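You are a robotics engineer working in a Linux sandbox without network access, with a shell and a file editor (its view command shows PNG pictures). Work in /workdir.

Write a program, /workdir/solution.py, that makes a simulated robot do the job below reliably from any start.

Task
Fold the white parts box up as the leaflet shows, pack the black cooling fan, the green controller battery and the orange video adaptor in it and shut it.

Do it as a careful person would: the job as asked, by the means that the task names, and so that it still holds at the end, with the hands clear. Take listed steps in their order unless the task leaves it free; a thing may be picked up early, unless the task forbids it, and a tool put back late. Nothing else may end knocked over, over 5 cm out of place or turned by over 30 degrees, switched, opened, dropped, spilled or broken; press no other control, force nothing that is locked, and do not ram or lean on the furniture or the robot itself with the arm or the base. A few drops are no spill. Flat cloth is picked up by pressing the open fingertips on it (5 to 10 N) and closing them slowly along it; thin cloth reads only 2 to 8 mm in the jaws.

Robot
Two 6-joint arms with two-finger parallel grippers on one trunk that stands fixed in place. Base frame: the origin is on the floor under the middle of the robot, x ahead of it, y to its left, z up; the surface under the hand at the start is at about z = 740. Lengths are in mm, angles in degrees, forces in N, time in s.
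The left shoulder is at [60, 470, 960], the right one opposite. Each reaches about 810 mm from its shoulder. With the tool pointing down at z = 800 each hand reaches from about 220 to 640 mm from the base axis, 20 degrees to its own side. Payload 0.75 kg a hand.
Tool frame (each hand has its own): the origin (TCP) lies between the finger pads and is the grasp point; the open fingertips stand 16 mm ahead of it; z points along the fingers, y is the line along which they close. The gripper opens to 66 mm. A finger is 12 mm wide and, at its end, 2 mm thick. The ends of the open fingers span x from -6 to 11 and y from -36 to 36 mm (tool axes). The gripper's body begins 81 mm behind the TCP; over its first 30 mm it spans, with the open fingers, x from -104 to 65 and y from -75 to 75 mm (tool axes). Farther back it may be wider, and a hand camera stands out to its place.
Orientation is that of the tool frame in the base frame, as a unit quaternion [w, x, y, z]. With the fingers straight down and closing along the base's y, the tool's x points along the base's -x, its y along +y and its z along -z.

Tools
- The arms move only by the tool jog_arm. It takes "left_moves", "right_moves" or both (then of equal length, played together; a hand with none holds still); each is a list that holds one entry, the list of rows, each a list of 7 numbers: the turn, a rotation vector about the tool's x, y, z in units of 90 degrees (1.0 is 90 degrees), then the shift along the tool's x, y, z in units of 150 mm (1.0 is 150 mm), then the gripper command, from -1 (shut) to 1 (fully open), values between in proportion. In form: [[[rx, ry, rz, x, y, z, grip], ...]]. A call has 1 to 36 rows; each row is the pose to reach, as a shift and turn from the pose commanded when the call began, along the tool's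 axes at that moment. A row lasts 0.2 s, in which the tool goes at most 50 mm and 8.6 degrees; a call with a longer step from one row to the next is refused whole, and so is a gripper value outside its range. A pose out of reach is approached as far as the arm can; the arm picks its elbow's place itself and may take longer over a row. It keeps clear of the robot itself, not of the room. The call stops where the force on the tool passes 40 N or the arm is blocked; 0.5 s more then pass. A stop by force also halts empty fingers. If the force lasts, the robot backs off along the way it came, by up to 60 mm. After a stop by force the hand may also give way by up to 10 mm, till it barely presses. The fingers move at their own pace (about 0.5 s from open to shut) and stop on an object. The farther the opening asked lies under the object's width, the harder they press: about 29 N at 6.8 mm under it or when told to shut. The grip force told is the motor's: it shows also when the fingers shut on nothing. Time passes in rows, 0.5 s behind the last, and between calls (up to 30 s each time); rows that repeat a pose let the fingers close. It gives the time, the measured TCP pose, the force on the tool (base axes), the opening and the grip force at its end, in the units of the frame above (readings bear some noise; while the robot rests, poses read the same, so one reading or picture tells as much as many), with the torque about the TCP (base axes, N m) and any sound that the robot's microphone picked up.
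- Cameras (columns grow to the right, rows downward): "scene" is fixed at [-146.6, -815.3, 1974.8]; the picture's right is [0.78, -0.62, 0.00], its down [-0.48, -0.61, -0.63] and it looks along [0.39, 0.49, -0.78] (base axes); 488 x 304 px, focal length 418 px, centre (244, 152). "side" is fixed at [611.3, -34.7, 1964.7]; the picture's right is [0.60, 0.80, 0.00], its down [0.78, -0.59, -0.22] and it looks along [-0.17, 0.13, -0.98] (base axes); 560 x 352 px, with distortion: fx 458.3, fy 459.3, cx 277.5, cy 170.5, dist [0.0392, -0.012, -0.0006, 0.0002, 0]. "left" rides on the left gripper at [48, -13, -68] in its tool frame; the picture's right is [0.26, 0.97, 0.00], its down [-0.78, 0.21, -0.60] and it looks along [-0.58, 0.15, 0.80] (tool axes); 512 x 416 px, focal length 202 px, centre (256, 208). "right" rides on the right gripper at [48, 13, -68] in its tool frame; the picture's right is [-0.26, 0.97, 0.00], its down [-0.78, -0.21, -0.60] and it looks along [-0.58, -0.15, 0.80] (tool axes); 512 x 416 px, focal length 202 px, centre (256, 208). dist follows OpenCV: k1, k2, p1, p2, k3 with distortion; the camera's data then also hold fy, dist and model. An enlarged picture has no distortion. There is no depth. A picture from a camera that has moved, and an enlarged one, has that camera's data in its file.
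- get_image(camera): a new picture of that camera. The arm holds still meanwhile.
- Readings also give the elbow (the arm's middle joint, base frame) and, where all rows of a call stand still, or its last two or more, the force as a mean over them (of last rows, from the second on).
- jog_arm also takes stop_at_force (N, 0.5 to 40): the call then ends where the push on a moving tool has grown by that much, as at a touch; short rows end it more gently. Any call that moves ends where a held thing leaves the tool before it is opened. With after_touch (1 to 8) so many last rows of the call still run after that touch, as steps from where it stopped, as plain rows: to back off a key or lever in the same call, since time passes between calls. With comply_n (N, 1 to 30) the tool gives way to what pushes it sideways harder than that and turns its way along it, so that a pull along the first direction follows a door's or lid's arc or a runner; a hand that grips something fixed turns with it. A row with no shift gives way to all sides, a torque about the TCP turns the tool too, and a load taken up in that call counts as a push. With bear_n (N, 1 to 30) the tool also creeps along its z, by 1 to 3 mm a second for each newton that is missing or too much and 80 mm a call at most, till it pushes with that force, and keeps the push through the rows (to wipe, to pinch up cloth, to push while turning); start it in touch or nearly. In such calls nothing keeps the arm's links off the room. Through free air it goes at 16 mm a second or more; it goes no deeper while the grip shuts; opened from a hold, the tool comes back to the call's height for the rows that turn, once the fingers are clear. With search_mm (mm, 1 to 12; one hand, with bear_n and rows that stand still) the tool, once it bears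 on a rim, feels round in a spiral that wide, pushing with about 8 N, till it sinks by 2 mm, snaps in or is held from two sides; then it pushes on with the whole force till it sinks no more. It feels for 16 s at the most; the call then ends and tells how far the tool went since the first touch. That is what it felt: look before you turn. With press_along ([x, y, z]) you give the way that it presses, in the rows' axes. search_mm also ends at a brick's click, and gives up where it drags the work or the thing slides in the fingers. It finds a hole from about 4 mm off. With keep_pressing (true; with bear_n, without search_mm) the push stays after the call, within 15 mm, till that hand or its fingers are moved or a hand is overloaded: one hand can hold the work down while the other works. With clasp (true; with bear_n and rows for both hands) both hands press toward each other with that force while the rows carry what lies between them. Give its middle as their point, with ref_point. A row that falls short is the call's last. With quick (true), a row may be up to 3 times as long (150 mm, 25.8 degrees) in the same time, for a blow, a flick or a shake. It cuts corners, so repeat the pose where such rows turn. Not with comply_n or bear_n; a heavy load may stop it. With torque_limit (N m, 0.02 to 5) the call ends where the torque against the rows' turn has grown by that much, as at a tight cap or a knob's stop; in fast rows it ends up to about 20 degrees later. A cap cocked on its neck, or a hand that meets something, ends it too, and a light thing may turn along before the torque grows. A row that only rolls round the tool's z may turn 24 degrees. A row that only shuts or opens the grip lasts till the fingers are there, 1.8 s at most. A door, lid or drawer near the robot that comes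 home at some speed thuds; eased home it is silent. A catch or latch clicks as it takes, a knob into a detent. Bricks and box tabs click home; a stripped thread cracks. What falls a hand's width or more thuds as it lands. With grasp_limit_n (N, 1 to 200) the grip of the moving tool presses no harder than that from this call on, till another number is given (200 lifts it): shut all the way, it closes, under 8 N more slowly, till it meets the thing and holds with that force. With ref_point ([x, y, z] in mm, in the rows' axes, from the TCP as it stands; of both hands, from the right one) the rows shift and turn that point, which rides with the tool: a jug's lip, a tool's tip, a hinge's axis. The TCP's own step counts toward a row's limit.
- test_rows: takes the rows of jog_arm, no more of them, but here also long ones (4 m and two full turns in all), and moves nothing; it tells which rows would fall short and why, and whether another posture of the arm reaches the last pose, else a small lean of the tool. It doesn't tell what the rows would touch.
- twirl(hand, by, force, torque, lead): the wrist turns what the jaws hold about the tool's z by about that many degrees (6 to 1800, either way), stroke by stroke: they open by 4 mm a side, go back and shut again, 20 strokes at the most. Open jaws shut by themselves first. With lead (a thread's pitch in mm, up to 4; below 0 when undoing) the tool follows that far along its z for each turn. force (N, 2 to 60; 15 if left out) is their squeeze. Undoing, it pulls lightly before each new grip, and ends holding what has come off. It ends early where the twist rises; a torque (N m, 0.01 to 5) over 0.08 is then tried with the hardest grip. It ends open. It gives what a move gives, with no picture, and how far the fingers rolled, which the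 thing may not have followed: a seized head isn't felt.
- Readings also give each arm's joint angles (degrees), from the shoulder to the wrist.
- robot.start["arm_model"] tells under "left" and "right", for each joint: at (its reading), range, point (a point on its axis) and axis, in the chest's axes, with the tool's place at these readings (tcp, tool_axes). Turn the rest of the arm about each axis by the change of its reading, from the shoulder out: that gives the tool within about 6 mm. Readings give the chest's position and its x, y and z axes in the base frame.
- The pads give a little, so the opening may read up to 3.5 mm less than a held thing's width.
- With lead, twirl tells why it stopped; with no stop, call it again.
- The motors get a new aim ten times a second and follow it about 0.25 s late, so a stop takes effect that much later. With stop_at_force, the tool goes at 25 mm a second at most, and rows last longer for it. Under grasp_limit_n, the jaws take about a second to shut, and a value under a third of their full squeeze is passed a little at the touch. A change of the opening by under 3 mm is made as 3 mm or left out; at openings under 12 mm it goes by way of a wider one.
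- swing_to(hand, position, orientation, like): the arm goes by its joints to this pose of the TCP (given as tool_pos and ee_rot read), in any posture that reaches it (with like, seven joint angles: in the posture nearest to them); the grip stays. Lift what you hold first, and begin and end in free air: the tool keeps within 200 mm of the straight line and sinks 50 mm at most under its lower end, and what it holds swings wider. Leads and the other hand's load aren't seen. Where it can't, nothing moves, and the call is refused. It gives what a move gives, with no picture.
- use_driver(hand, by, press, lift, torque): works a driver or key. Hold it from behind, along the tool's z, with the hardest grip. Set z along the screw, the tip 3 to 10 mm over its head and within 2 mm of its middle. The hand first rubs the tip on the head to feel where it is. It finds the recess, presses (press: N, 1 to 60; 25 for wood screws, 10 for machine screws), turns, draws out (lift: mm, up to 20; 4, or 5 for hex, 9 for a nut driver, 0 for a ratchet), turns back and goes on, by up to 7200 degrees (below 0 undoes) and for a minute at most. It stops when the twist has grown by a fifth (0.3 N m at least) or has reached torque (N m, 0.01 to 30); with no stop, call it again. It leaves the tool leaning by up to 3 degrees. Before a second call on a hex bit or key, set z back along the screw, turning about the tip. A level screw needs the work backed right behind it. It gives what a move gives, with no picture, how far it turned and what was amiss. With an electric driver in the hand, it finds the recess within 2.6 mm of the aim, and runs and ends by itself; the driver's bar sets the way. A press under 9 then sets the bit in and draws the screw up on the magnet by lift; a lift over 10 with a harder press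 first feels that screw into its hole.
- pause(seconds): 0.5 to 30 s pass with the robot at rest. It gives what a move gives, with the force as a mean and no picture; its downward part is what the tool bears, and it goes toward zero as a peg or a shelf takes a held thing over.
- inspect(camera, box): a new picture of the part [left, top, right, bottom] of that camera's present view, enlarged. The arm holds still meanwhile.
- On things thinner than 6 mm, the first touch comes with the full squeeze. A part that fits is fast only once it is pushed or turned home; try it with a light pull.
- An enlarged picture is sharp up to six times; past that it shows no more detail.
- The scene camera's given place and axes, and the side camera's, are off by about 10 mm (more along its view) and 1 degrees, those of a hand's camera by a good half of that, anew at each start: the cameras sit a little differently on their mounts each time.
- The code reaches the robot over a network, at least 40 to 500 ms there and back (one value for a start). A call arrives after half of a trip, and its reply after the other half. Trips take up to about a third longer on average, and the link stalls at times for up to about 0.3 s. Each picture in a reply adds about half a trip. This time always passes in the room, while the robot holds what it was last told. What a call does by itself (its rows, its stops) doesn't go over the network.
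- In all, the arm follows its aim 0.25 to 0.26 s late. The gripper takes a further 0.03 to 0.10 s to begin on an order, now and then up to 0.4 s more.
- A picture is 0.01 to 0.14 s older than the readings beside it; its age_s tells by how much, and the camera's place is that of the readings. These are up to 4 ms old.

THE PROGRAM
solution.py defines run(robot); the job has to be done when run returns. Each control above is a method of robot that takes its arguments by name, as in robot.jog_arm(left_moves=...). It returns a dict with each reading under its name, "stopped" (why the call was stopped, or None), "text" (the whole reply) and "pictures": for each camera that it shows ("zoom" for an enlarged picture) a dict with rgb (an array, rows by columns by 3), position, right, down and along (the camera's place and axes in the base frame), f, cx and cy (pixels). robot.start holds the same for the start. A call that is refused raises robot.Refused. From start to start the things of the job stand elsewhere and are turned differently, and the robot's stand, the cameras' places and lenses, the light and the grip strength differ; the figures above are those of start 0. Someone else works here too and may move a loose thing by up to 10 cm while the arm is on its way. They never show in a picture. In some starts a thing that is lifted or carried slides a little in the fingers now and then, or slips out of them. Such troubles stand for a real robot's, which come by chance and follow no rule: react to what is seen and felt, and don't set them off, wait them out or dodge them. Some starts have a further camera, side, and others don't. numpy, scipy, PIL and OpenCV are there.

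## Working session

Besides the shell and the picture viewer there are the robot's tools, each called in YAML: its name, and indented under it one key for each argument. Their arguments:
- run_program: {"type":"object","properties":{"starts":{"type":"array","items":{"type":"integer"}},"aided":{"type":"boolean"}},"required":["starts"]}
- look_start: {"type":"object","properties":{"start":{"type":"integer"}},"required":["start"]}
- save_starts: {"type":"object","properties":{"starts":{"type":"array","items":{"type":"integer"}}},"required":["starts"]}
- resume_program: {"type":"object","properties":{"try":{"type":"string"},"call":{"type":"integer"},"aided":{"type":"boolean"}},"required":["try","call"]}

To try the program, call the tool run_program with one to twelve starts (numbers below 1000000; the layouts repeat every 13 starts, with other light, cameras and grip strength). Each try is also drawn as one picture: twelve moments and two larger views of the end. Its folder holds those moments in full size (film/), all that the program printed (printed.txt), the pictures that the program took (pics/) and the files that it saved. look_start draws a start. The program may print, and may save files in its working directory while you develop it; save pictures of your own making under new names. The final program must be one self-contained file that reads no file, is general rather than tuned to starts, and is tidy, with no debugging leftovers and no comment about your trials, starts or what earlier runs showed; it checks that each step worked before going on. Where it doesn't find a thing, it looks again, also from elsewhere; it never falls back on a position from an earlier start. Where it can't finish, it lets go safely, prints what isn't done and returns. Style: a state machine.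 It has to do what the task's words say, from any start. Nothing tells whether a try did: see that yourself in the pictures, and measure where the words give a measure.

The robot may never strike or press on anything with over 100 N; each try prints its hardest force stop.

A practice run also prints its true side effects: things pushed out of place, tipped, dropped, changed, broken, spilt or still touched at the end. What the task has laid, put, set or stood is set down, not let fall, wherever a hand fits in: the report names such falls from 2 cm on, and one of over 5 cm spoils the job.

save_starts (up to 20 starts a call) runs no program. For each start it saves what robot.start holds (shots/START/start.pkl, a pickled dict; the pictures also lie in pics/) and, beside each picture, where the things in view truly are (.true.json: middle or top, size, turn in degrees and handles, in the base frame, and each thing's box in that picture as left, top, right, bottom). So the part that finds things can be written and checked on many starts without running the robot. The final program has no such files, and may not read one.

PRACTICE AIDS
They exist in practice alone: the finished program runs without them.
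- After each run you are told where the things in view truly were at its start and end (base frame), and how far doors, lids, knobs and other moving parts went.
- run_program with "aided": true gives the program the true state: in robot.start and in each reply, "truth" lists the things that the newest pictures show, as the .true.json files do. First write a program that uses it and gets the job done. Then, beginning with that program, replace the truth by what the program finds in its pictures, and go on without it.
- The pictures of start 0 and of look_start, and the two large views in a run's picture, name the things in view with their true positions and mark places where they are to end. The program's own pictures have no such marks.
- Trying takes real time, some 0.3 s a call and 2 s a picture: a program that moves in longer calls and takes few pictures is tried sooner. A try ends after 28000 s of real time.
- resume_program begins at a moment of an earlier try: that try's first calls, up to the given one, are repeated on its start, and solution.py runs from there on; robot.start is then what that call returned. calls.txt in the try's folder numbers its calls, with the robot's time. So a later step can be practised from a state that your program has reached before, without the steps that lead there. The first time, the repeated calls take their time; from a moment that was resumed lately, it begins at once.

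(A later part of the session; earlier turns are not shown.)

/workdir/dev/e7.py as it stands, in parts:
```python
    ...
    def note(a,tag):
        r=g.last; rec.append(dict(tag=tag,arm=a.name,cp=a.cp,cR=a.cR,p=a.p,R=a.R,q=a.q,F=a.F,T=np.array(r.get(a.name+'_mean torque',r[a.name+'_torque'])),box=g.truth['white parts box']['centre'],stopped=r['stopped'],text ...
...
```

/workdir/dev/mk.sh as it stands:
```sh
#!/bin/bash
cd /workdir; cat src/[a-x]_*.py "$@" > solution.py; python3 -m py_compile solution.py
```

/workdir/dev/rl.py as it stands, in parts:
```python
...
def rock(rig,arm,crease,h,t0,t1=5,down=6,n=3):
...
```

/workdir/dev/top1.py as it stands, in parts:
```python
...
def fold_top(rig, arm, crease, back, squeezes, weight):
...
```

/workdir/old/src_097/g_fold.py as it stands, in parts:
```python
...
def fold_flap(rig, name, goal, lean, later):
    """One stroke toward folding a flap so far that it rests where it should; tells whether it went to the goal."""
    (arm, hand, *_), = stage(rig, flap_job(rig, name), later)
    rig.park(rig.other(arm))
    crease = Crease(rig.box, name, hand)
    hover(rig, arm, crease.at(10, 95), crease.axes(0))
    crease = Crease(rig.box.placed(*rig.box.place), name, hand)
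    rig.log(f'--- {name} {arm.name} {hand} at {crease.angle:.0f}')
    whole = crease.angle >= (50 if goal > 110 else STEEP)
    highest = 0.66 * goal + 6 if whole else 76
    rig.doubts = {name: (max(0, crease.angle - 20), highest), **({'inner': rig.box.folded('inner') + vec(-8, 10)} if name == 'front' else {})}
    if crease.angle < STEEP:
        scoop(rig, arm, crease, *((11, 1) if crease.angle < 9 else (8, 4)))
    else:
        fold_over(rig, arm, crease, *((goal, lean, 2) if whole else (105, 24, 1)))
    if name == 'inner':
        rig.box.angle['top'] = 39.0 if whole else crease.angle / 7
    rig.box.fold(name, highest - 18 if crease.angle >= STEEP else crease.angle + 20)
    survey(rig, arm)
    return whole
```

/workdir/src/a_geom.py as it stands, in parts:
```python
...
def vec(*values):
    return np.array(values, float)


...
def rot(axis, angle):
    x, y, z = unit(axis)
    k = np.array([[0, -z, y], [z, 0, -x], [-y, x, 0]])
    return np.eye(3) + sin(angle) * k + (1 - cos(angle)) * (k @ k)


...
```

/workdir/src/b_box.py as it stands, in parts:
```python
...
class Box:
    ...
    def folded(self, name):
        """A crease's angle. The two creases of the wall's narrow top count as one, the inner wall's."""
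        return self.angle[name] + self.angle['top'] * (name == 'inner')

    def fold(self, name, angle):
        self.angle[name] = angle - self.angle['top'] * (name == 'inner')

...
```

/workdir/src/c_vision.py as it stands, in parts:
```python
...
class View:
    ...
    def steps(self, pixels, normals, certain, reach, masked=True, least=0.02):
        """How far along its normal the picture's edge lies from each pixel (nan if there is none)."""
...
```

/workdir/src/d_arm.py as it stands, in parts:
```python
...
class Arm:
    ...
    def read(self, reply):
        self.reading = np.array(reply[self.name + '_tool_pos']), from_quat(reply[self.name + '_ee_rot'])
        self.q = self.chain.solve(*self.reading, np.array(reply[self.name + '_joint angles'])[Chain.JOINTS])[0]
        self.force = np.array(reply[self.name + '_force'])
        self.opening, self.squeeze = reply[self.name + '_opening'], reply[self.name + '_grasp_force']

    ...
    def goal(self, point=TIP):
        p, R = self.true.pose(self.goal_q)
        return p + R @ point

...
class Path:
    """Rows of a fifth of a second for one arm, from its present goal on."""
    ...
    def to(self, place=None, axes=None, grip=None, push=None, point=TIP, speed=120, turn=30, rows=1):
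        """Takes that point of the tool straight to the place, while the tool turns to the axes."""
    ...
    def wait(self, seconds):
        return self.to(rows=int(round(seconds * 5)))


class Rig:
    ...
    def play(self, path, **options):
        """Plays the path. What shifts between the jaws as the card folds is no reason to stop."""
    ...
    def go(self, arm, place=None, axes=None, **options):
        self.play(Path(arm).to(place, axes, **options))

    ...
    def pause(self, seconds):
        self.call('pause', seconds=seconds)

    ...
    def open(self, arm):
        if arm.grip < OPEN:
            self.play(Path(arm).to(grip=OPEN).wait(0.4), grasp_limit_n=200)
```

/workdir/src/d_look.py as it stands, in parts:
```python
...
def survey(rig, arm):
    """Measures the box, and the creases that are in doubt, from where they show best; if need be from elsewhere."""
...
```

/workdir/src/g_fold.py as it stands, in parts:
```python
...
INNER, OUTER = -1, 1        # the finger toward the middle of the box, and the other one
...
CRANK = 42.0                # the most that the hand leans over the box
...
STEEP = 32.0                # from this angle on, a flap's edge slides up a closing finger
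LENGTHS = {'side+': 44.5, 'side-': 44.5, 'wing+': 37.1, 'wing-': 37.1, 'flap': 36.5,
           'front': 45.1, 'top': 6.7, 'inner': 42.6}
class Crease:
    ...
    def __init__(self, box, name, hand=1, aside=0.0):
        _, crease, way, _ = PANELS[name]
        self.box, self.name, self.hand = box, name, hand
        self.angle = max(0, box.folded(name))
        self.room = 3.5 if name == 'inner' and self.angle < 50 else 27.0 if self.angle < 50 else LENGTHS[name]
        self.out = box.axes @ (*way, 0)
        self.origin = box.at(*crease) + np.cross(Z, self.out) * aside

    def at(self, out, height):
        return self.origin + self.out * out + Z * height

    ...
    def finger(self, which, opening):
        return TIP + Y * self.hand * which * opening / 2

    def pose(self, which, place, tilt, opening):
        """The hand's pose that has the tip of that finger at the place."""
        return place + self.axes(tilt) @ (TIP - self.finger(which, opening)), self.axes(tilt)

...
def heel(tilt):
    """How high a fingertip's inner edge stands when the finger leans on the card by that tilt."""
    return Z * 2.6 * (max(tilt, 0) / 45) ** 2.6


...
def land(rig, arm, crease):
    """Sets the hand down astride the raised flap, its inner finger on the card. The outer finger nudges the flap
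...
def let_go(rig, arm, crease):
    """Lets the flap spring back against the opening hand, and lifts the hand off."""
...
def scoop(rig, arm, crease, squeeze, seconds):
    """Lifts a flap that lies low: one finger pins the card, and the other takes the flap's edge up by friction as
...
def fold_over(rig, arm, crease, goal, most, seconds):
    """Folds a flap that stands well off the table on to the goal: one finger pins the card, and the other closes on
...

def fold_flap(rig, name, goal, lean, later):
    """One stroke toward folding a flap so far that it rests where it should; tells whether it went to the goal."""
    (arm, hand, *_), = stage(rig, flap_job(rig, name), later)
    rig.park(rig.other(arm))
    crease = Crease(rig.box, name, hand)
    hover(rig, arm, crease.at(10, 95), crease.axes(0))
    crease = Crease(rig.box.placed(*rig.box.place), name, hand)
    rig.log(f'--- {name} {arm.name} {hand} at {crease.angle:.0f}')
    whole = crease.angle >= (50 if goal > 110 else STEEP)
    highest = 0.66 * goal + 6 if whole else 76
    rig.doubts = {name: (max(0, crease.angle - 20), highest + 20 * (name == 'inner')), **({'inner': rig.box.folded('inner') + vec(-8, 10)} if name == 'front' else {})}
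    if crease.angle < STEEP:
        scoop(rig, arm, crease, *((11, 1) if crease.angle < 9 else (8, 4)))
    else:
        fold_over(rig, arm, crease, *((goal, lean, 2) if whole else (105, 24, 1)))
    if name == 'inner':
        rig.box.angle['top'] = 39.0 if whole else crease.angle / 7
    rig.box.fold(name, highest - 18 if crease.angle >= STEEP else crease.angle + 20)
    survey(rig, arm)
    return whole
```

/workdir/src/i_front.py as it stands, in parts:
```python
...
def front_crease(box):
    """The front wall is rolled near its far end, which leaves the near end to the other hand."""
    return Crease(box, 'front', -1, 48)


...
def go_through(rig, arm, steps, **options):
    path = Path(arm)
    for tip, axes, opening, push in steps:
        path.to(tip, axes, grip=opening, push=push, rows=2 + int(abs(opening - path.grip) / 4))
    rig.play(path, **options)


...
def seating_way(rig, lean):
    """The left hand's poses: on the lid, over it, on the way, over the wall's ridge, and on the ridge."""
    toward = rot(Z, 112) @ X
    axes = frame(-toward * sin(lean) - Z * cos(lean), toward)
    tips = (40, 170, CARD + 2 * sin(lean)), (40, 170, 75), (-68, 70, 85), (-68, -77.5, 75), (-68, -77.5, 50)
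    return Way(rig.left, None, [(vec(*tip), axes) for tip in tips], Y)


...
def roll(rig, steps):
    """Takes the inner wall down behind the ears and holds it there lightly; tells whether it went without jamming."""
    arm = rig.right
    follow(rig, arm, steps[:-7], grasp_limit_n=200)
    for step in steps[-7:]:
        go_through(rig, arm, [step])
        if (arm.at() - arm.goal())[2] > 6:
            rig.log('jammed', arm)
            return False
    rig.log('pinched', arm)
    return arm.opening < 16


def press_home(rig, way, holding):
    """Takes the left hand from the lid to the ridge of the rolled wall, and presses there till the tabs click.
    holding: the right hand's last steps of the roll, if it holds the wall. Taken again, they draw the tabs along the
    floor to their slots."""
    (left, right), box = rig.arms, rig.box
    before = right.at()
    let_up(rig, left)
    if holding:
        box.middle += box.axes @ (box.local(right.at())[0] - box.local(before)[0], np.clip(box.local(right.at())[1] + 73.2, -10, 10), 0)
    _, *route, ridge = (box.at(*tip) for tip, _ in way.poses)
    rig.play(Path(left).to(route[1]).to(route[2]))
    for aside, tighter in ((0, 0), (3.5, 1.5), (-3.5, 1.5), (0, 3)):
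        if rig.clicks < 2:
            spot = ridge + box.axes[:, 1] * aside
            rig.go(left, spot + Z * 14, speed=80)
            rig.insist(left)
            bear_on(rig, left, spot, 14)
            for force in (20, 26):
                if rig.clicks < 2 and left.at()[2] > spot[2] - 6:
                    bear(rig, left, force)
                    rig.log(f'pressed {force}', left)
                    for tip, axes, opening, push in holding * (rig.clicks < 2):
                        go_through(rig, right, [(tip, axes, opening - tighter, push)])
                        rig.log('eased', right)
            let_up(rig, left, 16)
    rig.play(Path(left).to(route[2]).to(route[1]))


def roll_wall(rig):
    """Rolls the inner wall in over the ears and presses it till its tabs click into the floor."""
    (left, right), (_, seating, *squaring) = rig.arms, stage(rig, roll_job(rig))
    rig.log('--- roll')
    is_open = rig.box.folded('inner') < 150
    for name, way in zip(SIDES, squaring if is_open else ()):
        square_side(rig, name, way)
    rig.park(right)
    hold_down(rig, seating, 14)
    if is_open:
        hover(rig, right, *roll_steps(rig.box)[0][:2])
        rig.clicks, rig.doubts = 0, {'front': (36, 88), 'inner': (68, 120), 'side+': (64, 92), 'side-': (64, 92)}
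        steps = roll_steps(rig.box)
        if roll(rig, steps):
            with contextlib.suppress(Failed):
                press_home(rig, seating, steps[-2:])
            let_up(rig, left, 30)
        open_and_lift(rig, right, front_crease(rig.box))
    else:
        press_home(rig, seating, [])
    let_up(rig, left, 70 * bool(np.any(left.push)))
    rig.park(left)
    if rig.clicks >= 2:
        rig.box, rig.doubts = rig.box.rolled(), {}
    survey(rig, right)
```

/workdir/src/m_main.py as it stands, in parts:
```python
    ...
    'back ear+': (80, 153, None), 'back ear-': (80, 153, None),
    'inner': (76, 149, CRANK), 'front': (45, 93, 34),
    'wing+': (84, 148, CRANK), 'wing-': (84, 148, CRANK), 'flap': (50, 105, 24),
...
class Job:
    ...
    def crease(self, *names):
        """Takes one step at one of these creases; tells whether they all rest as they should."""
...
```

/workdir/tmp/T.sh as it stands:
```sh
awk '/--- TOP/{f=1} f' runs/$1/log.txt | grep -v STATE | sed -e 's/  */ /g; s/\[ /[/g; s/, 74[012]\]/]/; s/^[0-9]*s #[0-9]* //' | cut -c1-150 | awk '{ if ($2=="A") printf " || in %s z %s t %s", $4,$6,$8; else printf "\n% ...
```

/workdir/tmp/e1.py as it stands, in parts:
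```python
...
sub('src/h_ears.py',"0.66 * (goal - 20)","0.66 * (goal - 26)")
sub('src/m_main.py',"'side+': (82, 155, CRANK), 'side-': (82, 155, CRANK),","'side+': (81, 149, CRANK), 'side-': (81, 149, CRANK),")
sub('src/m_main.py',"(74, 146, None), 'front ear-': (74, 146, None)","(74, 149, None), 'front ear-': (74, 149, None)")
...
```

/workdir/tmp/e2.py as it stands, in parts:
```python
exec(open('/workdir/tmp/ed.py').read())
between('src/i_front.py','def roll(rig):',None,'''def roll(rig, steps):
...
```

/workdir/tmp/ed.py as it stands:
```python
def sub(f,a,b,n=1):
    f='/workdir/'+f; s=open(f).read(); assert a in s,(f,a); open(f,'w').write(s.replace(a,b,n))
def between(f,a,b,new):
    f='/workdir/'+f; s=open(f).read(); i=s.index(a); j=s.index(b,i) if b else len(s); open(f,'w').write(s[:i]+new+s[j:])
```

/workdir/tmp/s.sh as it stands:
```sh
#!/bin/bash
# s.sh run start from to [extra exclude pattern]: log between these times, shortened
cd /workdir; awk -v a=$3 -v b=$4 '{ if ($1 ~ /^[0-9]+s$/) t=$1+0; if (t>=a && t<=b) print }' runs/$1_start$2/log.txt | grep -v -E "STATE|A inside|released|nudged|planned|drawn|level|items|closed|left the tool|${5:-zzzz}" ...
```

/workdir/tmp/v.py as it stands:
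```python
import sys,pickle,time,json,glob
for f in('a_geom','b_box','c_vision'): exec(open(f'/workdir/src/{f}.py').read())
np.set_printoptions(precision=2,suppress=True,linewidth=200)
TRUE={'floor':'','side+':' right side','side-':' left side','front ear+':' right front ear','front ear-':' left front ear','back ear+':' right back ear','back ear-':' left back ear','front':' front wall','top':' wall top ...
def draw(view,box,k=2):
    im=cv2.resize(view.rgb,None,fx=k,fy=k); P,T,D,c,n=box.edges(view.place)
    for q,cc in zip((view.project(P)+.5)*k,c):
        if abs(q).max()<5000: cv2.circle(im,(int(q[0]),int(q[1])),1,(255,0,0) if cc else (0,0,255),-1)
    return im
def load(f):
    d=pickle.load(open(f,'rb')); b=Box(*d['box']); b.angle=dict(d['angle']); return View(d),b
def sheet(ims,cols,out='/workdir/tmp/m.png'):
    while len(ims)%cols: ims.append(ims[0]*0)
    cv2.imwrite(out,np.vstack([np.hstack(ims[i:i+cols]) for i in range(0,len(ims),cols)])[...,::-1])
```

```bash
cd /workdir; echo "RESUME=['099_start8/job0044']; V=(22,(13,16,16),26)" > dev/v.py; dev/mk.sh dev/top1.py dev/v.py; python3 -c "import solution"
```

```text
(no output)
```

resume_program:
  try: "099_start8"
  call: 44
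  aided: true

```text
start 8: the program ran to its end; ended at 155 s after 30 calls; force stops 0; side effects: none; picture: runs/100_start8/film.png
truly, at the start (base frame, mm): white parts box middle [325.0, 141.0, 741.0], turned -12.0 degrees; black cooling fan middle [436.0, -206.0, 748.0], turned -54.0 degrees; white parts box inside top [326.0, 143.0, 743.0], turned -12.0 degrees; green controller battery middle [543.0, -187.0, 748.0], turned 55.0 degrees; orange video adaptor middle [508.0, -40.0, 748.0], turned 64.0 degrees; white parts box front wall middle [306.0, 44.0, 741.0], turned to -0.0 degrees (shut 90.0, open 0.0); white parts box wall top middle [300.0, 18.0, 741.0], turned to -0.0 degrees (shut 90.0, open 0.0); white parts box right side middle [432.0, 119.0, 741.0], turned to 0.0 degrees (shut 90.0, open 0.0); white parts box left side middle [218.0, 163.0, 741.0], turned to 0.0 degrees (shut 90.0, open 0.0); white parts box back wall middle [345.0, 238.0, 741.0], turned to -0.0 degrees (shut 90.0, open 0.0); white parts box inner wall middle [295.0, -7.0, 741.0], turned to 0.0 degrees (shut 90.0, open 0.0); white parts box right front ear middle [412.0, 19.0, 741.0], turned to -0.0 degrees (shut 90.0, open 0.0); white parts box left front ear middle [198.0, 63.0, 741.0], turned to -0.0 degrees (shut 90.0, open 0.0); green test plug middle [415.0, -338.0, 745.0], turned 90.0 degrees; white parts box right back ear middle [452.0, 216.0, 741.0], turned to 0.0 degrees (shut 90.0, open 0.0); white parts box left back ear middle [238.0, 259.0, 741.0], turned to 0.0 degrees (shut 90.0, open 0.0)
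truly, at the end (base frame, mm): white parts box middle [326.0, 183.0, 742.0], turned -12.0 degrees; black cooling fan middle [436.0, -206.0, 748.0], turned -54.0 degrees; white parts box inside top [326.0, 185.0, 743.0], turned -12.0 degrees; green controller battery middle [543.0, -187.0, 748.0], turned 55.0 degrees; orange video adaptor middle [508.0, -40.0, 748.0], turned 64.0 degrees; white parts box lid flap middle [383.0, 460.0, 742.0], turned to 0.0 degrees (shut 90.0, open 0.0); white parts box left lid wing middle [268.0, 395.0, 742.0], turned to 0.0 degrees (shut 90.0, open 0.0); white parts box lid middle [365.0, 372.0, 741.0], turned to 0.0 degrees (shut 90.0, open 0.0); red test plug middle [445.0, -362.0, 745.0], turned 90.0 degrees; green test plug middle [415.0, -338.0, 745.0], turned 90.0 degrees; white parts box right lid wing middle [462.0, 355.0, 742.0], turned to 0.1 degrees (shut 90.0, open 0.0); yellow test plug middle [475.0, -354.0, 745.0], turned 90.0 degrees; white parts box left back ear middle [239.0, 302.0, 742.0], turned to 0.0 degrees (shut 90.0, open 0.0); white parts box back wall middle [346.0, 280.0, 742.0], turned to -0.0 degrees (shut 90.0, open 0.0); white test plug middle [505.0, -346.0, 745.0], turned 90.0 degrees; black test plug middle [535.0, -338.0, 745.0], turned 90.0 degrees
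truly, parts that move: white parts box front wall turns from 90 (shut) to 0 (open) degrees: -0 at the start, -0.2 to 0.1 on the way, 0 at the end; white parts box wall top turns from 90 (shut) to 0 (open) degrees: -0 at the start, -0.4 to 109.5 on the way, 61.1 at the end; white parts box right side turns from 90 (shut) to 0 (open) degrees: 0 at the start, 0 to 0.1 on the way, 0.1 at the end; white parts box left side turns from 90 (shut) to 0 (open) degrees: 0 at the start, 0 to 0.1 on the way, 0.1 at the end; white parts box back wall turns from 90 (shut) to 0 (open) degrees: -0 at the start, -0.4 to -0 on the way, -0 at the end; white parts box inner wall turns from 90 (shut) to 0 (open) degrees: 0 at the start, -0.3 to 74.3 on the way, 41.5 at the end; white parts box right front ear turns from 90 (shut) to 0 (open) degrees: -0 at the start, -0 to 0.3 on the way, 0.3 at the end; white parts box left front ear turns from 90 (shut) to 0 (open) degrees: -0 at the start, -0 to 0.2 on the way, 0.2 at the end
Not done: stopped while folding the front wall up: dev stop
```

```bash
cd /workdir; tmp/T.sh $(ls runs | tail -1)
```

```text
--- TOP (22, (13, 16, 16), 26) left -1 at 37: [325, 170] -12 
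nudged: [326, 174] -12 | l e[-1.1 -0.3 0.8] F[7 -13 -6] w61.9 g0.1 || in 29.5 z 6.5 t 0.1
T closed: [326, 174] -12 top=9 inner=72 | l e[-1.2 1.4 0. ] F[1 -6 24] w30.7 g8.1 || in 30.1 z 2.3 t -2.8
T -1: [326, 174] -12 top=11 inner=74 | l e[-0.1 -0.1 -0.1] F[5 -13 24] w30.1 g11.1 || in 30.2 z 2.2 t -2.2
T 1: [326, 174] -12 top=25 inner=68 | l e[-0.1 0. 0. ] F[6 -15 23] w29.1 g10.6 || in 30.1 z 2.3 t 1.8
T 3: [326, 174] -12 top=32 inner=66 | l e[-0.3 -0.3 0.1] F[6 -12 23] w28.6 g12.3 || in 30.0 z 2.3 t 6.0
T 5: [326, 174] -12 top=46 inner=57 | l e[-0.1 -0.2 0.1] F[4 -12 25] w27.6 g11.9 || in 29.9 z 2.4 t 10.3
T 6.5: [326, 174] -12 top=64 inner=54 | l e[-0.2 0.1 -0. ] F[4 -9 23] w25.7 g11.9 || in 29.7 z 2.4 t 14.2
T 7: [326, 174] -12 top=74 | l e[-0.2 -0.3 -0.1] F[5 -11 24] w24.2 g10.6 || in 29.5 z 2.4 t 16.3
T end: [326, 174] -12 | l e[-0.1 -0.4 -0.1] F[4 -10 24] w24.1 g9.8
T open: [326, 176] -12 top=39 inner=41 | l e[0.2 2.1 0.1] F[-4 4 25] w30.8 g0.0 || in 29.8 z 2.2 t -1.9
T -1: [326, 176] -12 top=47 inner=44 | l e[0.2 2.5 -0. ] F[5 -10 25] w27.2 g13.1 || in 29.3 z 2.2 t -2.4
T 1: [326, 176] -12 top=71 inner=42 | l e[0.5 1.8 -0.1] F[4 -10 27] w25.0 g14.0 || in 29.4 z 2.2 t 1.8
T 3: [326, 176] -12 top=91 | l e[0.4 1.5 -0.1] F[5 -11 26] w23.0 g13.9 || in 29.2 z 2.1 t 7.1
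T 5: [326, 176] -12 top=102 inner=34 | l e[0.2 1.3 -0.1] F[3 -9 24] w21.0 g14.4 || in 29.0 z 2.3 t 13.1
T 6.5: [326, 176] -12 top=107 | l e[-0.2 0.7 0.2] F[5 -10 24] w19.9 g14.4 || in 28.8 z 2.7 t 19.1
T 7: [326, 176] -12 top=109 | l e[0.1 0.5 0.1] F[6 -9 24] w19.1 g11.6 || in 28.8 z 2.7 t 21.6
T end: [326, 176] -12 | l e[0.1 0.5 0.2] F[4 -8 23] w19.0 g9.6
released: [326, 183] -12 top=61 inner=42 | l e[-1.7 -0.8 0. ] F[0 0 -6] w65.7 g0.1
150s see #73 n376 0.89 d[-0.7 0.2] -0.3 inner=103+2 
```

```bash
cd /workdir; for s in 3 4 5 6 7 8 9 11 12; do echo "$s: $(grep -B8 -E -- '--- inner .* at (3[2-9]|4[0-9])' runs/098_start$s/log.txt | grep STATE | head -1) / $(grep -m1 -- '--- roll' runs/098_start$s/log.txt | cut -c1-12)"; done; grep -n "'top'" src/*.py | grep -v x_dev | cut -c1-190; sed -n '/^def recognise_box/,/^def /p' src/c_vision.py; sed -n '/^def search_angle/,/^def fit_box/p' src/c_vision.py
```

```text
3: 644s STATE crease_inner #233 cpu 99 / 864s #320 --
4: 591s STATE crease_inner #221 cpu 98 / 804s #292 --
5: 732s STATE crease_inner #237 cpu 125 / 928s #300 --
6: 665s STATE crease_inner #228 cpu 118 / 918s #308 --
7: 602s STATE crease_inner #215 cpu 102 / 826s #290 --
8: 640s STATE crease_inner #227 cpu 109 / 843s #302 --
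9: 602s STATE crease_inner #232 cpu 96 / 787s #296 --
11: 546s STATE crease_inner #196 cpu 86 / 893s #307 --
12: 848s STATE crease_inner #258 cpu 128 / 1166s #349 -
src/b_box.py:32:    'top': ('front', (0, -121.7), (0, -1), symmetric([(83.5, -128.4), (83.5, -121.7)])),
src/b_box.py:33:    'inner': ('top', (0, -128.4), (0, -1),
src/b_box.py:111:        return self.angle[name] + self.angle['top'] * (name == 'inner')
src/b_box.py:114:        self.angle[name] = angle - self.angle['top'] * (name == 'inner')
src/c_vision.py:127:        choices = {'top': (5.0, 22.0, 39.0, 56.0, 73.0), 'inner': choices['inner'][::2]}
src/c_vision.py:138:    return [name for name in CREASES if any(name in CARRIED['top' if other == 'inner' else other] for other in doubts)]
src/c_vision.py:152:    loose = [*doubts, *['top'] * ('inner' in doubts)]
src/c_vision.py:215:        worked = name != 'top' and box.folded(name) > 8 and not fit.shows(name)
src/g_fold.py:11:           'front': 45.1, 'top': 6.7, 'inner': 42.6}
src/g_fold.py:41:        riders = {name: self.box.angle[name] for name in ('top', 'inner') if self.name == 'front'}
src/g_fold.py:172:        crease.box.angle['inner'] = max(crease.box.angle['inner'], 88 - crease.box.angle['top'])
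src/g_fold.py:220:        rig.box.angle['top'] = 39.0 if whole else crease.angle / 7
src/i_front.py:10:    return (0, CARD / 2) + vec(LENGTHS['front'], LENGTHS['top'], along) @ ways + ways[2, ::-1] * (1, -1) * CARD / 2
src/i_front.py:22:    front, *rest = (box.angle[name] for name in ('front', 'top', 'inner'))
def recognise_box(view, box, doubts):
    """Fits the box to the view: farther off if it does not fit nearby, and with other angles where a panel does not."""
    fit = fit_box(view, box, doubts, 28, 9)
    if fit.share < 0.75 or fit.count < 150:
        fit = best_fit([fit, fit_box(view, box, doubts, 130, 33)])
    if fit.share < 0.5:
        fit = best_fit([fit, fit_box(view, box, doubts, 130, 180)])
    for name in CREASES * 2:
        worked = name != 'top' and box.folded(name) > 8 and not fit.shows(name)
        if (worked or name in doubts) and not fit.box.covered(name) and fit.share > 0.35:
            trial = fit.box.placed(*fit.box.place)
            limits = (-6, max(100, box.folded(name) + 25))
            search_angle(view, trial, name, {name: limits})
            if abs(trial.folded(name) - fit.box.folded(name)) > 3:
                trial = Fit(view, trial, [name, *doubts])
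                if trial.shows(name) and trial.score > fit.score + 20 and (name in doubts or trial.share > fit.share + 0.04):
                    fit = trial
    if doubts.get('front', (0, 0))[1] > 85:
        fit = best_fit([fit, fit_box(view, fit.box.rolled(), {}, 28, 9)])
    return fit


def vagueness(view, box, doubts):
def search_angle(view, box, name, doubts):
    """Sets a crease to the angle within its limits which fits the picture best. The front wall carries the inner one,
    so these two are sought together; so are the inner wall's two creases."""
    (R, t), (points, _, cut) = box.frames()[name], SAMPLES[name]
    others = box.edges(view.place, [other for other in PANELS if other not in CARRIED[name]])[0]
    edges = EdgeMap(view, box, 1.5, np.r_[others, points[~cut] @ R.T + t], 0.15)
    choices = {name: np.arange(doubts[name][0], doubts[name][1] + 1, 2.0)}
    if name == 'front' and 'inner' in doubts:
        choices = {'front': choices['front'][::2], 'inner': np.arange(doubts['inner'][0], doubts['inner'][1] + 1, 4.0)}
    elif name == 'inner' and doubts['inner'][1] > 80 and box.angle['front'] < 10:
        choices = {'top': (5.0, 22.0, 39.0, 56.0, 73.0), 'inner': choices['inner'][::2]}

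    def score(angles):
        for crease, angle in zip(choices, angles):
            box.fold(crease, angle)
        return edges.score(box, CARRIED[name])[0]

    score(max(itertools.product(*choices.values()), key=score))


def loose_panels(doubts):
    return [name for name in CREASES if any(name in CARRIED['top' if other == 'inner' else other] for other in doubts)]


def facing(view, box, points, owners, doubts):
    """For the points on panels that are in doubt, how squarely these face the camera; 1 for the others. Seen edge on,
    a panel looks much like its crease."""
    squareness, frames = np.ones(len(points)), box.frames()
    for name in loose_panels(doubts):
        squareness[owners == name] = np.abs(unit(view.place - points[owners == name]) @ frames[name][0][:, 2])
    return squareness


def box_prior(box, doubts, shift):
    """The information held beforehand on the box's shift, its turn and its creases."""
    loose = [*doubts, *['top'] * ('inner' in doubts)]
    creases = [8.0 if name in loose else 3.0 if max(map(box.angle.get, ancestry(name))) > 8 else 1.0 for name in CREASES]
    return np.diag(1 / np.r_[shift, shift, 0.8, 0.2, 0.2, shift / 3, creases] ** 2)


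def box_columns(box, points, leverage, owners):
    """Pixels moved for a shift of the box, for a turn, and for folding at each crease."""
    return np.c_[twist_columns(points, leverage, box.middle), (box.turning(points, owners) * leverage).sum(2).T]


class Fit:
    """A box, moved and folded till it fits the picture, and how well it does."""

    def __init__(self, view, box, doubts):
        view, prior = copy.copy(view), box_prior(box, doubts, 4.0)
        moved = np.zeros(len(prior))
        for reach in (5, 4, 3, 2, 2):
            points, leverage, offsets, owners = measure_edges(view, box, reach)
            step = robust_step(box_columns(box, points, leverage, owners), offsets, reach, prior, moved)[0]
            moved += step
            box.middle[:2], box.yaw = box.middle[:2] + step[:2], box.yaw + step[5]
            for name, change in zip(CREASES, step[6:]):
                box.angle[name] += change
            tilt = -vec(*step[3:5], 0)
            view.move(np.cross(np.radians(tilt), view.place - box.middle) - Z * step[2], tilt)
        telling = facing(view, box, points, owners, doubts) > 0.2
        self.box, self.fitting, self.owners = box, np.abs(offsets[telling]) < 1.0, owners[telling]
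        self.count = self.fitting.sum()
        self.share, self.score = self.count / max(telling.sum(), 1), 3 * self.count - telling.sum()

    def shows(self, name):
        """Whether the picture bears out the angle of that crease."""
        fitting = self.fitting[np.isin(self.owners, CARRIED[name])]
        return fitting.sum() >= max(20, 0.62 * len(fitting))


def best_fit(fits):
    return max(fits, key=lambda fit: fit.score)


def fit_box(view, box, doubts, shift, turn):
```

```bash
cd /workdir; W=150 tmp/s.sh 098 7 975 1420 "eased|pressed|held" | head -40; grep -n "heard" runs/098_start7/texts.txt | head -5 | cut -c1-200
```

```text
 !! #391 stopped in row 8 (left hand): the force on the tool passed its limit at 40 N F[-6.1 3.4 2.7] [-0.3 1.4 -1.6]
1008s see #400 n164 0.41 d[9.7 -13.2] 89.6 side+=86-21 side-=84+0 front=55+25 inner=112-22 REJ ['front', 'inner', 'side+', 'side-']
1041s see #402 n184 0.40 d[10.6 -9.7] 90.0 side+=86+5 side-=84-2 front=55+33 inner=112+67 REJ ['front', 'inner', 'side+', 'side-']
1075s see #404 n273 0.54 d[0.6 -3.5] -179.7 side+=86-1 side-=84+1 be+=82-5 front=55+34 inner=112+58 REJ ['front', 'inner']
1108s see #406 n152 0.36 d[13.4 -14.1] 89.7 side+=86+2 side-=84-1 front=55-8 inner=112-25 REJ ['front', 'inner', 'side+', 'side-']
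1143s see #408 n324 0.70 d[1.2 2.4] -0.2 side+=86-1 side-=84+0 front=55+34 inner=112+66 REJ ['front', 'inner']
1143s #408 --- slide left pinch [-88.7 0. 25.8] to [405. -30. -15.]: [403, 135] -76 side+=86 side-=84 fe+=85 fe-=84 front=55 top=35 inner=78
1182s see #411 hov n111 0.80 d[0.1 1.6] 0.2 
1201s see #416 n357 0.75 d[0.3 -1.1] 0.3 side-=84-0 front=55+38 inner=112+67 WRONG
1201s #416 --- roll: [401, -26] -15 
1266s see #457 n381 0.76 d[-0.7 0.8] 0.5 front=56+39 inner=117+63 WRONG
1266s #457 --- roll: [400, -25] -15 side+=86 side-=86 fe+=85 fe-=85 top=35 inner=82
1340s see #506 n398 0.66 d[-0.6 0. ] -0.1 front=56+37 inner=117+62 REJ []
1349s see #508 n368 0.78 d[1.6 -1.2] -0.1 front=56+36 inner=117+62 WRONG
1349s #508 --- slide left pinch [-88.5 0. 25.8] to [405. 0. -0.]: [400, -25] -14 side-=86 fe+=85 fe-=85 inner=82
1365s see #511 hov n71 0.84 d[0.2 -0.4] -0.4 
1379s see #516 n235 0.77 d[1.7 0. ] 0.5 side-=85-1 front=55+41 inner=116+63 WRONG
1387s see #518 hov n144 0.81 d[0.9 -0. ] 0.3 
1387s #518 --- wing+ left 1 at 1: [398, 0] -1 side+=86
1405s #524 cranked: [396, 0] 0 wing+=76 | l e[-3.3 1.3 -1.1] F[4 2 19] w46.5 g8.9
1416s see #527 n423 0.69 d[0.7 -0. ] -0.1 front=55+36 inner=116+64 wing+=38-1 REJ ['wing+']
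```

```bash
cd /workdir; python3 - <<'E'
exec(open('tmp/ed.py').read())
sub('src/g_fold.py','def fold_flap(','''def fold_top(rig, arm, crease):
    """Folds the stiff crease of the wall's narrow top: one finger pins the front wall, and the other presses on the
    foot of the raised inner wall and takes it up and over by friction, stroke by stroke."""
    inside = land(rig, arm, crease)
    pin, path = arm.goal(crease.finger(INNER, arm.grip)), Path(arm).to(push=-26 * (Z + 0.1 * crease.out))
    for opening in np.linspace(arm.grip, inside + 3, 8)[1:]:
        path.to(*crease.pose(INNER, pin, -2.5, opening), grip=opening)
    rig.play(path.to(grip=inside - 7).wait(0.8), grasp_limit_n=10)
    first = arm.opening
    pin[:2] = arm.at(crease.finger(INNER, first))[:2]
    for stroke, squeeze in enumerate((13, 16, 16)):
        if stroke:
            path = Path(arm).to(*crease.pose(INNER, pin + heel(tilt), tilt, first + 1), grip=first + 1, rows=3)
            rig.play(path.to(*crease.pose(INNER, pin, -2, first + 1), rows=2))
        for rise in (-1, 1, 3, 5, 6.5, 7):
            opening = max(arm.opening - 1, 12)
            tilt = np.degrees(np.arcsin(rise / opening))
            rig.play(Path(arm).to(*crease.pose(INNER, pin + heel(tilt), tilt, opening), grip=first - 13, rows=2), grasp_limit_n=squeeze)
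        rig.pause(1)
        rig.note('first', first)
        rig.log('folded', arm)
        if arm.opening < first - 9.5:
            break
    let_go(rig, arm, crease)


def fold_flap(''')
sub('src/g_fold.py',"self.room = 3.5 if name == 'inner' and self.angle < 50 else 27.0 if self.angle < 50 else LENGTHS[name]",
"""self.room = 27.0 if self.angle < 50 else LENGTHS[name]      # how far inside the crease a finger pins the card
        if name == 'inner':
            self.room = 3.5 if self.angle < STEEP else 29.0""")
between('src/g_fold.py',"    rig.doubts = {name: (max(0, crease.angle - 20), highest + 20","    survey(rig, arm)\n    return whole",
"""    rig.doubts = {name: (max(0, crease.angle - 20), highest), **({'inner': rig.box.folded('inner') + vec(-8, 10)} if name == 'front' else {})}
    if crease.angle < STEEP:
        scoop(rig, arm, crease, *((11, 1) if crease.angle < 9 else (8, 4)))
    elif name == 'inner':
        fold_top(rig, arm, crease)
    else:
        fold_over(rig, arm, crease, *((goal, lean, 2) if whole else (105, 24, 1)))
    if name == 'inner':
        rig.box.angle['top'] = 58.0 if whole else crease.angle / 7
    rig.box.fold(name, highest - 18 if crease.angle >= STEEP else crease.angle + 20)
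""")
sub('src/g_fold.py',"whole = crease.angle >= (50 if goal > 110 else STEEP)","whole = crease.angle >= (50 if goal > 110 and name != 'inner' else STEEP)")
sub('src/m_main.py',"'inner': (76, 149, CRANK)","'inner': (90, 175, None)")
sub('src/i_front.py',"""        rig.clicks, rig.doubts = 0, {'front': (36, 88), 'inner': (68, 120), 'side+': (64, 92), 'side-': (64, 92)}
""","""    rig.doubts = {'front': (36, 88), 'inner': (76, 140), 'side+': (64, 92), 'side-': (64, 92)}
    if is_open:
        rig.clicks = 0
""")
sub('src/i_front.py',"(-68, -77.5, 75), (-68, -77.5, 50)","(-68, -73.5, 75), (-68, -73.5, 50)")
sub('src/i_front.py',"""        go_through(rig, arm, [step])
        if (arm""","""        go_through(rig, arm, [step])
        rig.log('step', arm)
        if (arm""")
sub('src/i_front.py',"def press_home(",'''def rock(rig, arm, crease):
    """Pinches the rolled wall hard and leans it inward, which takes its tabs down into their slots."""
    tip, axes = arm.goal(), arm.goal_axes
    for lean in (0, 4, 8, 12, 0):
        if rig.clicks < 2 or not lean:
            turn = rot(np.cross(crease.out, Z), lean)
            rig.go(arm, crease.origin + turn @ (tip - crease.origin), turn @ axes, grip=0, push=-10 * Z - lean / 2 * crease.out, rows=3)
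            rig.log(f'rocked {lean}', arm)


def press_home(''')
sub('src/i_front.py',"""            with contextlib.suppress(Failed):
                press_home(rig, seating, steps[-2:])
""","""            with contextlib.suppress(Failed):
                if rig.clicks < 2:
                    rock(rig, right, front_crease(rig.box))
                if rig.clicks < 2:
                    press_home(rig, seating, steps[-2:])
""")
E
sed -n '/^def roll_wall/,$p' src/i_front.py; python3 -c "
exec(open('src/a_geom.py').read()); print(rot(np.cross(-Y,Z),10)@Z)"
echo "RESUME=['098_start4/job0221']; UNTIL='fold_lid_flaps'; LIMIT=1050; MISHAPS=0" > dev/v.py; dev/mk.sh dev/v.py; python3 -c "import solution"
```

```text
def roll_wall(rig):
    """Rolls the inner wall in over the ears and presses it till its tabs click into the floor."""
    (left, right), (_, seating, *squaring) = rig.arms, stage(rig, roll_job(rig))
    rig.log('--- roll')
    is_open = rig.box.folded('inner') < 150
    for name, way in zip(SIDES, squaring if is_open else ()):
        square_side(rig, name, way)
    rig.park(right)
    hold_down(rig, seating, 14)
    if is_open:
        hover(rig, right, *roll_steps(rig.box)[0][:2])
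    rig.doubts = {'front': (36, 88), 'inner': (76, 140), 'side+': (64, 92), 'side-': (64, 92)}
    if is_open:
        rig.clicks = 0
        steps = roll_steps(rig.box)
        if roll(rig, steps):
            with contextlib.suppress(Failed):
                if rig.clicks < 2:
                    rock(rig, right, front_crease(rig.box))
                if rig.clicks < 2:
                    press_home(rig, seating, steps[-2:])
            let_up(rig, left, 30)
        open_and_lift(rig, right, front_crease(rig.box))
    else:
        press_home(rig, seating, [])
    let_up(rig, left, 70 * bool(np.any(left.push)))
    rig.park(left)
    if rig.clicks >= 2:
        rig.box, rig.doubts = rig.box.rolled(), {}
    survey(rig, right)
[0.         0.17364818 0.98480775]
```

resume_program:
  try: "098_start4"
  call: 221
  aided: true

```text
start 4: the program ran to its end; ended at 883 s after 123 calls; force stops 1, the hardest at 40 N; side effects: none; picture: runs/101_start4/film.png
truly, at the start (base frame, mm): white parts box middle [379.0, 241.0, 741.0], turned 158.0 degrees; black cooling fan middle [487.0, -197.0, 748.0], turned -34.0 degrees; white parts box inside top [378.0, 239.0, 743.0], turned 158.0 degrees; green controller battery middle [595.0, -99.0, 748.0], turned -70.0 degrees; orange video adaptor middle [350.0, -213.0, 748.0], turned 66.0 degrees; white parts box back wall middle [341.0, 149.0, 741.0], turned to -0.0 degrees (shut 90.0, open 0.0); white parts box lid flap middle [271.0, -21.0, 741.0], turned to 0.0 degrees (shut 90.0, open 0.0); white parts box left back ear middle [442.0, 108.0, 741.0], turned to 0.0 degrees (shut 90.0, open 0.0); white parts box left side middle [480.0, 199.0, 741.0], turned to 0.0 degrees (shut 90.0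, open 0.0); white parts box right back ear middle [241.0, 191.0, 741.0], turned to 0.0 degrees (shut 90.0, open 0.0); white parts box right side middle [278.0, 283.0, 741.0], turned to 0.0 degrees (shut 90.0, open 0.0); white parts box lid middle [305.0, 62.0, 741.0], turned to 0.0 degrees (shut 90.0, open 0.0); white parts box left lid wing middle [396.0, 22.0, 741.0], turned to 0.0 degrees (shut 90.0, open 0.0); white parts box front wall middle [417.0, 333.0, 741.0], turned to -0.0 degrees (shut 90.0, open 0.0); white parts box left front ear middle [519.0, 293.0, 741.0], turned to -0.0 degrees (shut 90.0, open 0.0); white parts box wall top middle [427.0, 356.0, 741.0], turned to -0.0 degrees (shut 90.0, open 0.0)
truly, at the end (base frame, mm): white parts box middle [361.0, 10.0, 741.0], turned -16.0 degrees; black cooling fan middle [487.0, -197.0, 748.0], turned -34.0 degrees; white parts box inside top [362.0, 12.0, 743.0], turned -16.0 degrees; green controller battery middle [307.0, -286.0, 748.0], turned -92.0 degrees; orange video adaptor middle [350.0, -213.0, 748.0], turned 66.0 degrees; green test plug middle [415.0, -388.0, 745.0], turned 90.0 degrees; red test plug middle [445.0, -412.0, 745.0], turned 90.0 degrees; yellow test plug middle [475.0, -404.0, 745.0], turned 90.0 degrees; white test plug middle [505.0, -396.0, 745.0], turned 90.0 degrees; black test plug middle [535.0, -388.0, 745.0], turned 90.0 degrees; white parts box lid flap middle [439.0, 282.0, 742.0], turned to 0.1 degrees (shut 90.0, open 0.0); blue test plug middle [565.0, -412.0, 745.0], turned 90.0 degrees; white parts box left lid wing middle [320.0, 226.0, 742.0], turned to 0.4 degrees (shut 90.0, open 0.0); orange test plug middle [595.0, -404.0, 745.0], turned 90.0 degrees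; white parts box lid middle [415.0, 196.0, 742.0], turned to 0.0 degrees (shut 90.0, open 0.0)
truly, parts that move: white parts box back wall turns from 90 (shut) to 0 (open) degrees: -0 at the start, -0.3 to 3.4 on the way, -0 at the end; white parts box lid flap turns from 90 (shut) to 0 (open) degrees: 0 at the start, 0 to 0.1 on the way, 0.1 at the end; white parts box left back ear turns from 90 (shut) to 0 (open) degrees: 0 at the start, -31 to 147.2 on the way, 82.4 at the end; white parts box left side turns from 90 (shut) to 0 (open) degrees: 0 at the start, 0 to 147.5 on the way, 88.7 at the end; white parts box right back ear turns from 90 (shut) to 0 (open) degrees: 0 at the start, -8.8 to 144.3 on the way, 80.2 at the end; white parts box right side turns from 90 (shut) to 0 (open) degrees: 0 at the start, -0.1 to 140.3 on the way, 88.7 at the end; white parts box lid turns from 90 (shut) to 0 (open) degrees: 0 at the start, -0.1 to 0.2 on the way, 0 at the end; white parts box left lid wing turns from 90 (shut) to 0 (open) degrees: 0 at the start, 0 to 0.4 on the way, 0.4 at the end
Not done: stopped while folding the lid's wings and flap in: dev stop
```

```bash
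cd /workdir; W=165 tmp/s.sh 101 4 0 2000 hov
```

```text
596s see #225 n500 0.81 d[-0.2 1.4] 0.4 
600s #227 --- inner left 1 at 42: [350, 251] 178 
623s first 29.7
623s #239 folded: [350, 245] 178 top=57 inner=58 | l e[-0. 0.5 0.1] F[-3 5 25] w24.8 g11.0
633s first 29.7
633s #247 folded: [350, 245] 178 fe-=76 top=90 inner=43 | l e[0.3 3.1 0. ] F[-1 6 25] w18.6 g3.5
643s see #250 n428 0.85 d[0.6 1.6] 0.8 inner=89-2 REJ ['inner']
658s see #252 n480 0.83 d[0.5 1.3] 0.8 inner=89-1 
664s #254 --- front left 1 at 0: [350, 236] 178 
682s #261 cranked: [348, 220] 178 front=35 top=72 inner=35 | l e[-2.6 -2.3 -3.9] F[-1 6 11] w43.5 g8.7
691s see #264 n432 0.88 d[0.7 2.3] -0.1 front=16+0 inner=89-0 
697s #266 --- front left 1 at 16: [348, 220] 179 
716s #272 cranked: [347, 217] 179 side+=80 fe+=87 fe-=97 front=77 inner=38 | l e[-0.2 -0.6 -1.3] F[-2 8 16] w49.4 g5.4
724s see #275 n506 0.85 d[-0.8 2.4] 0.2 front=42+1 inner=86-1 
730s #277 --- front left 1 at 43: [346, 212] 179 
740s #282 folded: [347, 208] 179 side-=79 fe+=111 fe-=109 front=94 top=39 | l e[-0.2 -0.6 -0.7] F[-4 9 20] w42.7 g0.0
750s see #286 n483 0.89 d[-0.3 1.4] 0.1 front=52+1 inner=80-1 
750s #286 --- slide left pinch [-91.6 0. 25.4] to [330. 15. 300.]: [346, 208] 179 
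773s see #294 n228 0.88 d[2.2 2.9] 0.3 side-=85+0 
773s #294 --- slide left pinch [-88.4 0. 25.8] to [360. 15. 345.]: [326, 16] -61 side-=85 fe-=83 front=50
795s see #301 n421 0.88 d[3.9 0.1] 0.1 side-=85-0 
795s #301 --- roll: [356, 9] -16 
808s #305 squared: [360, 9] -17 side+=83 | r e[-1. -0.2 -0.8] F[1 1 -6] w43.5 g0.1
821s #309 squared: [358, 10] -16 | l e[-0.2 -1.3 1.2] F[1 -2 -6] w44.0 g0.1
827s #312 held: [358, 10] -16 | l e[0.5 0.3 -2.1] F[-3 1 12] w0.0 g24.8
840s #318 step: [359, 12] -16 side+=87 fe+=89 fe-=89 front=86 top=69 inner=63 | r e[-3.5 -1.6 -5.1] F[-7 -6 5] w35.9 g0.9 || e[1.7 2.2 -2.4] F[-1 1 14]
841s #319 step: [359, 12] -16 top=72 inner=65 | r e[-3.1 0.3 -3.3] F[-5 -7 5] w30.5 g1.2 || e[1.7 2.2 -2.4] F[-2 2 14]
842s #320 step: [359, 12] -16 top=76 inner=70 | r e[-3. 1.8 -3.2] F[-7 -9 4] w25.9 g2.5 || e[1.7 2.2 -2.4] F[-1 1 15]
848s #325 step: [359, 12] -16 side+=89 front=88 top=83 | r e[-3.9 2.3 -3. ] F[-3 -6 5] w21.1 g3.5 || e[1.9 2.3 -2.4] F[-4 3 15]
852s #330 step: [359, 12] -16 top=86 inner=76 | r e[-3.7 2.5 -1.5] F[-4 -4 4] w17.8 g3.4 || e[1.9 2.3 -2.4] F[-4 2 14]
854s #331 step: [360, 12] -16 front=90 top=81 inner=82 | r e[-3.1 4.9 -0.2] F[6 6 0] w16.2 g17.1 || e[1.9 2.3 -2.4] F[-4 3 14]
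855s #332 step: [360, 12] -16 fe+=91 top=73 inner=96 | r e[-2.6 6.1 1.3] F[9 11 1] w13.5 g22.1 || e[2. 2.2 -2.4] F[-4 3 16]
855s #332 pinched: [360, 12] -16 | r e[-2.6 6.1 1.3] F[9 11 1] w13.5 g22.1 || e[2. 2.2 -2.4] F[-4 3 16]
856s #333 rocked 0: [360, 12] -16 inner=99 | r e[-2.8 5.3 1.3] F[3 7 5] w12.7 g19.5 || e[2. 2.2 -2.4] F[-3 3 15]
857s #334 rocked 4: [360, 12] -16 inner=108 | r e[-3.2 2.3 1. ] F[-8 -12 12] w8.9 g32.1 || e[2.3 2.5 -2.5] F[-3 3 16]
858s #335 rocked 8: [360, 12] -16 top=78 inner=102 | r e[-3.2 0.8 2.1] F[-14 -18 8] w9.7 g31.7 || e[2.6 2.9 -2.2] F[-3 3 15]
860s #336 rocked 12: [362, 12, 746] -16 t3 back=3 | r e[-0.9 0.9 10.2] F[-15 -19 8] w10.0 g32.0 || e[3.1 3.5 -2.5] F[-3 3 14]
 !! #337 heard: click, click F[-3.7 3.1 15.9] [11.5 15.5 1.9]
861s #337 rocked 0: [362, 12] -16 | r e[0.1 3.5 -0.6] F[12 16 2] w8.4 g31.3 || e[3.1 3.4 -2.4] F[-4 3 16]
877s see #343 n437 0.79 d[3.9 0.5] 0.4 
```

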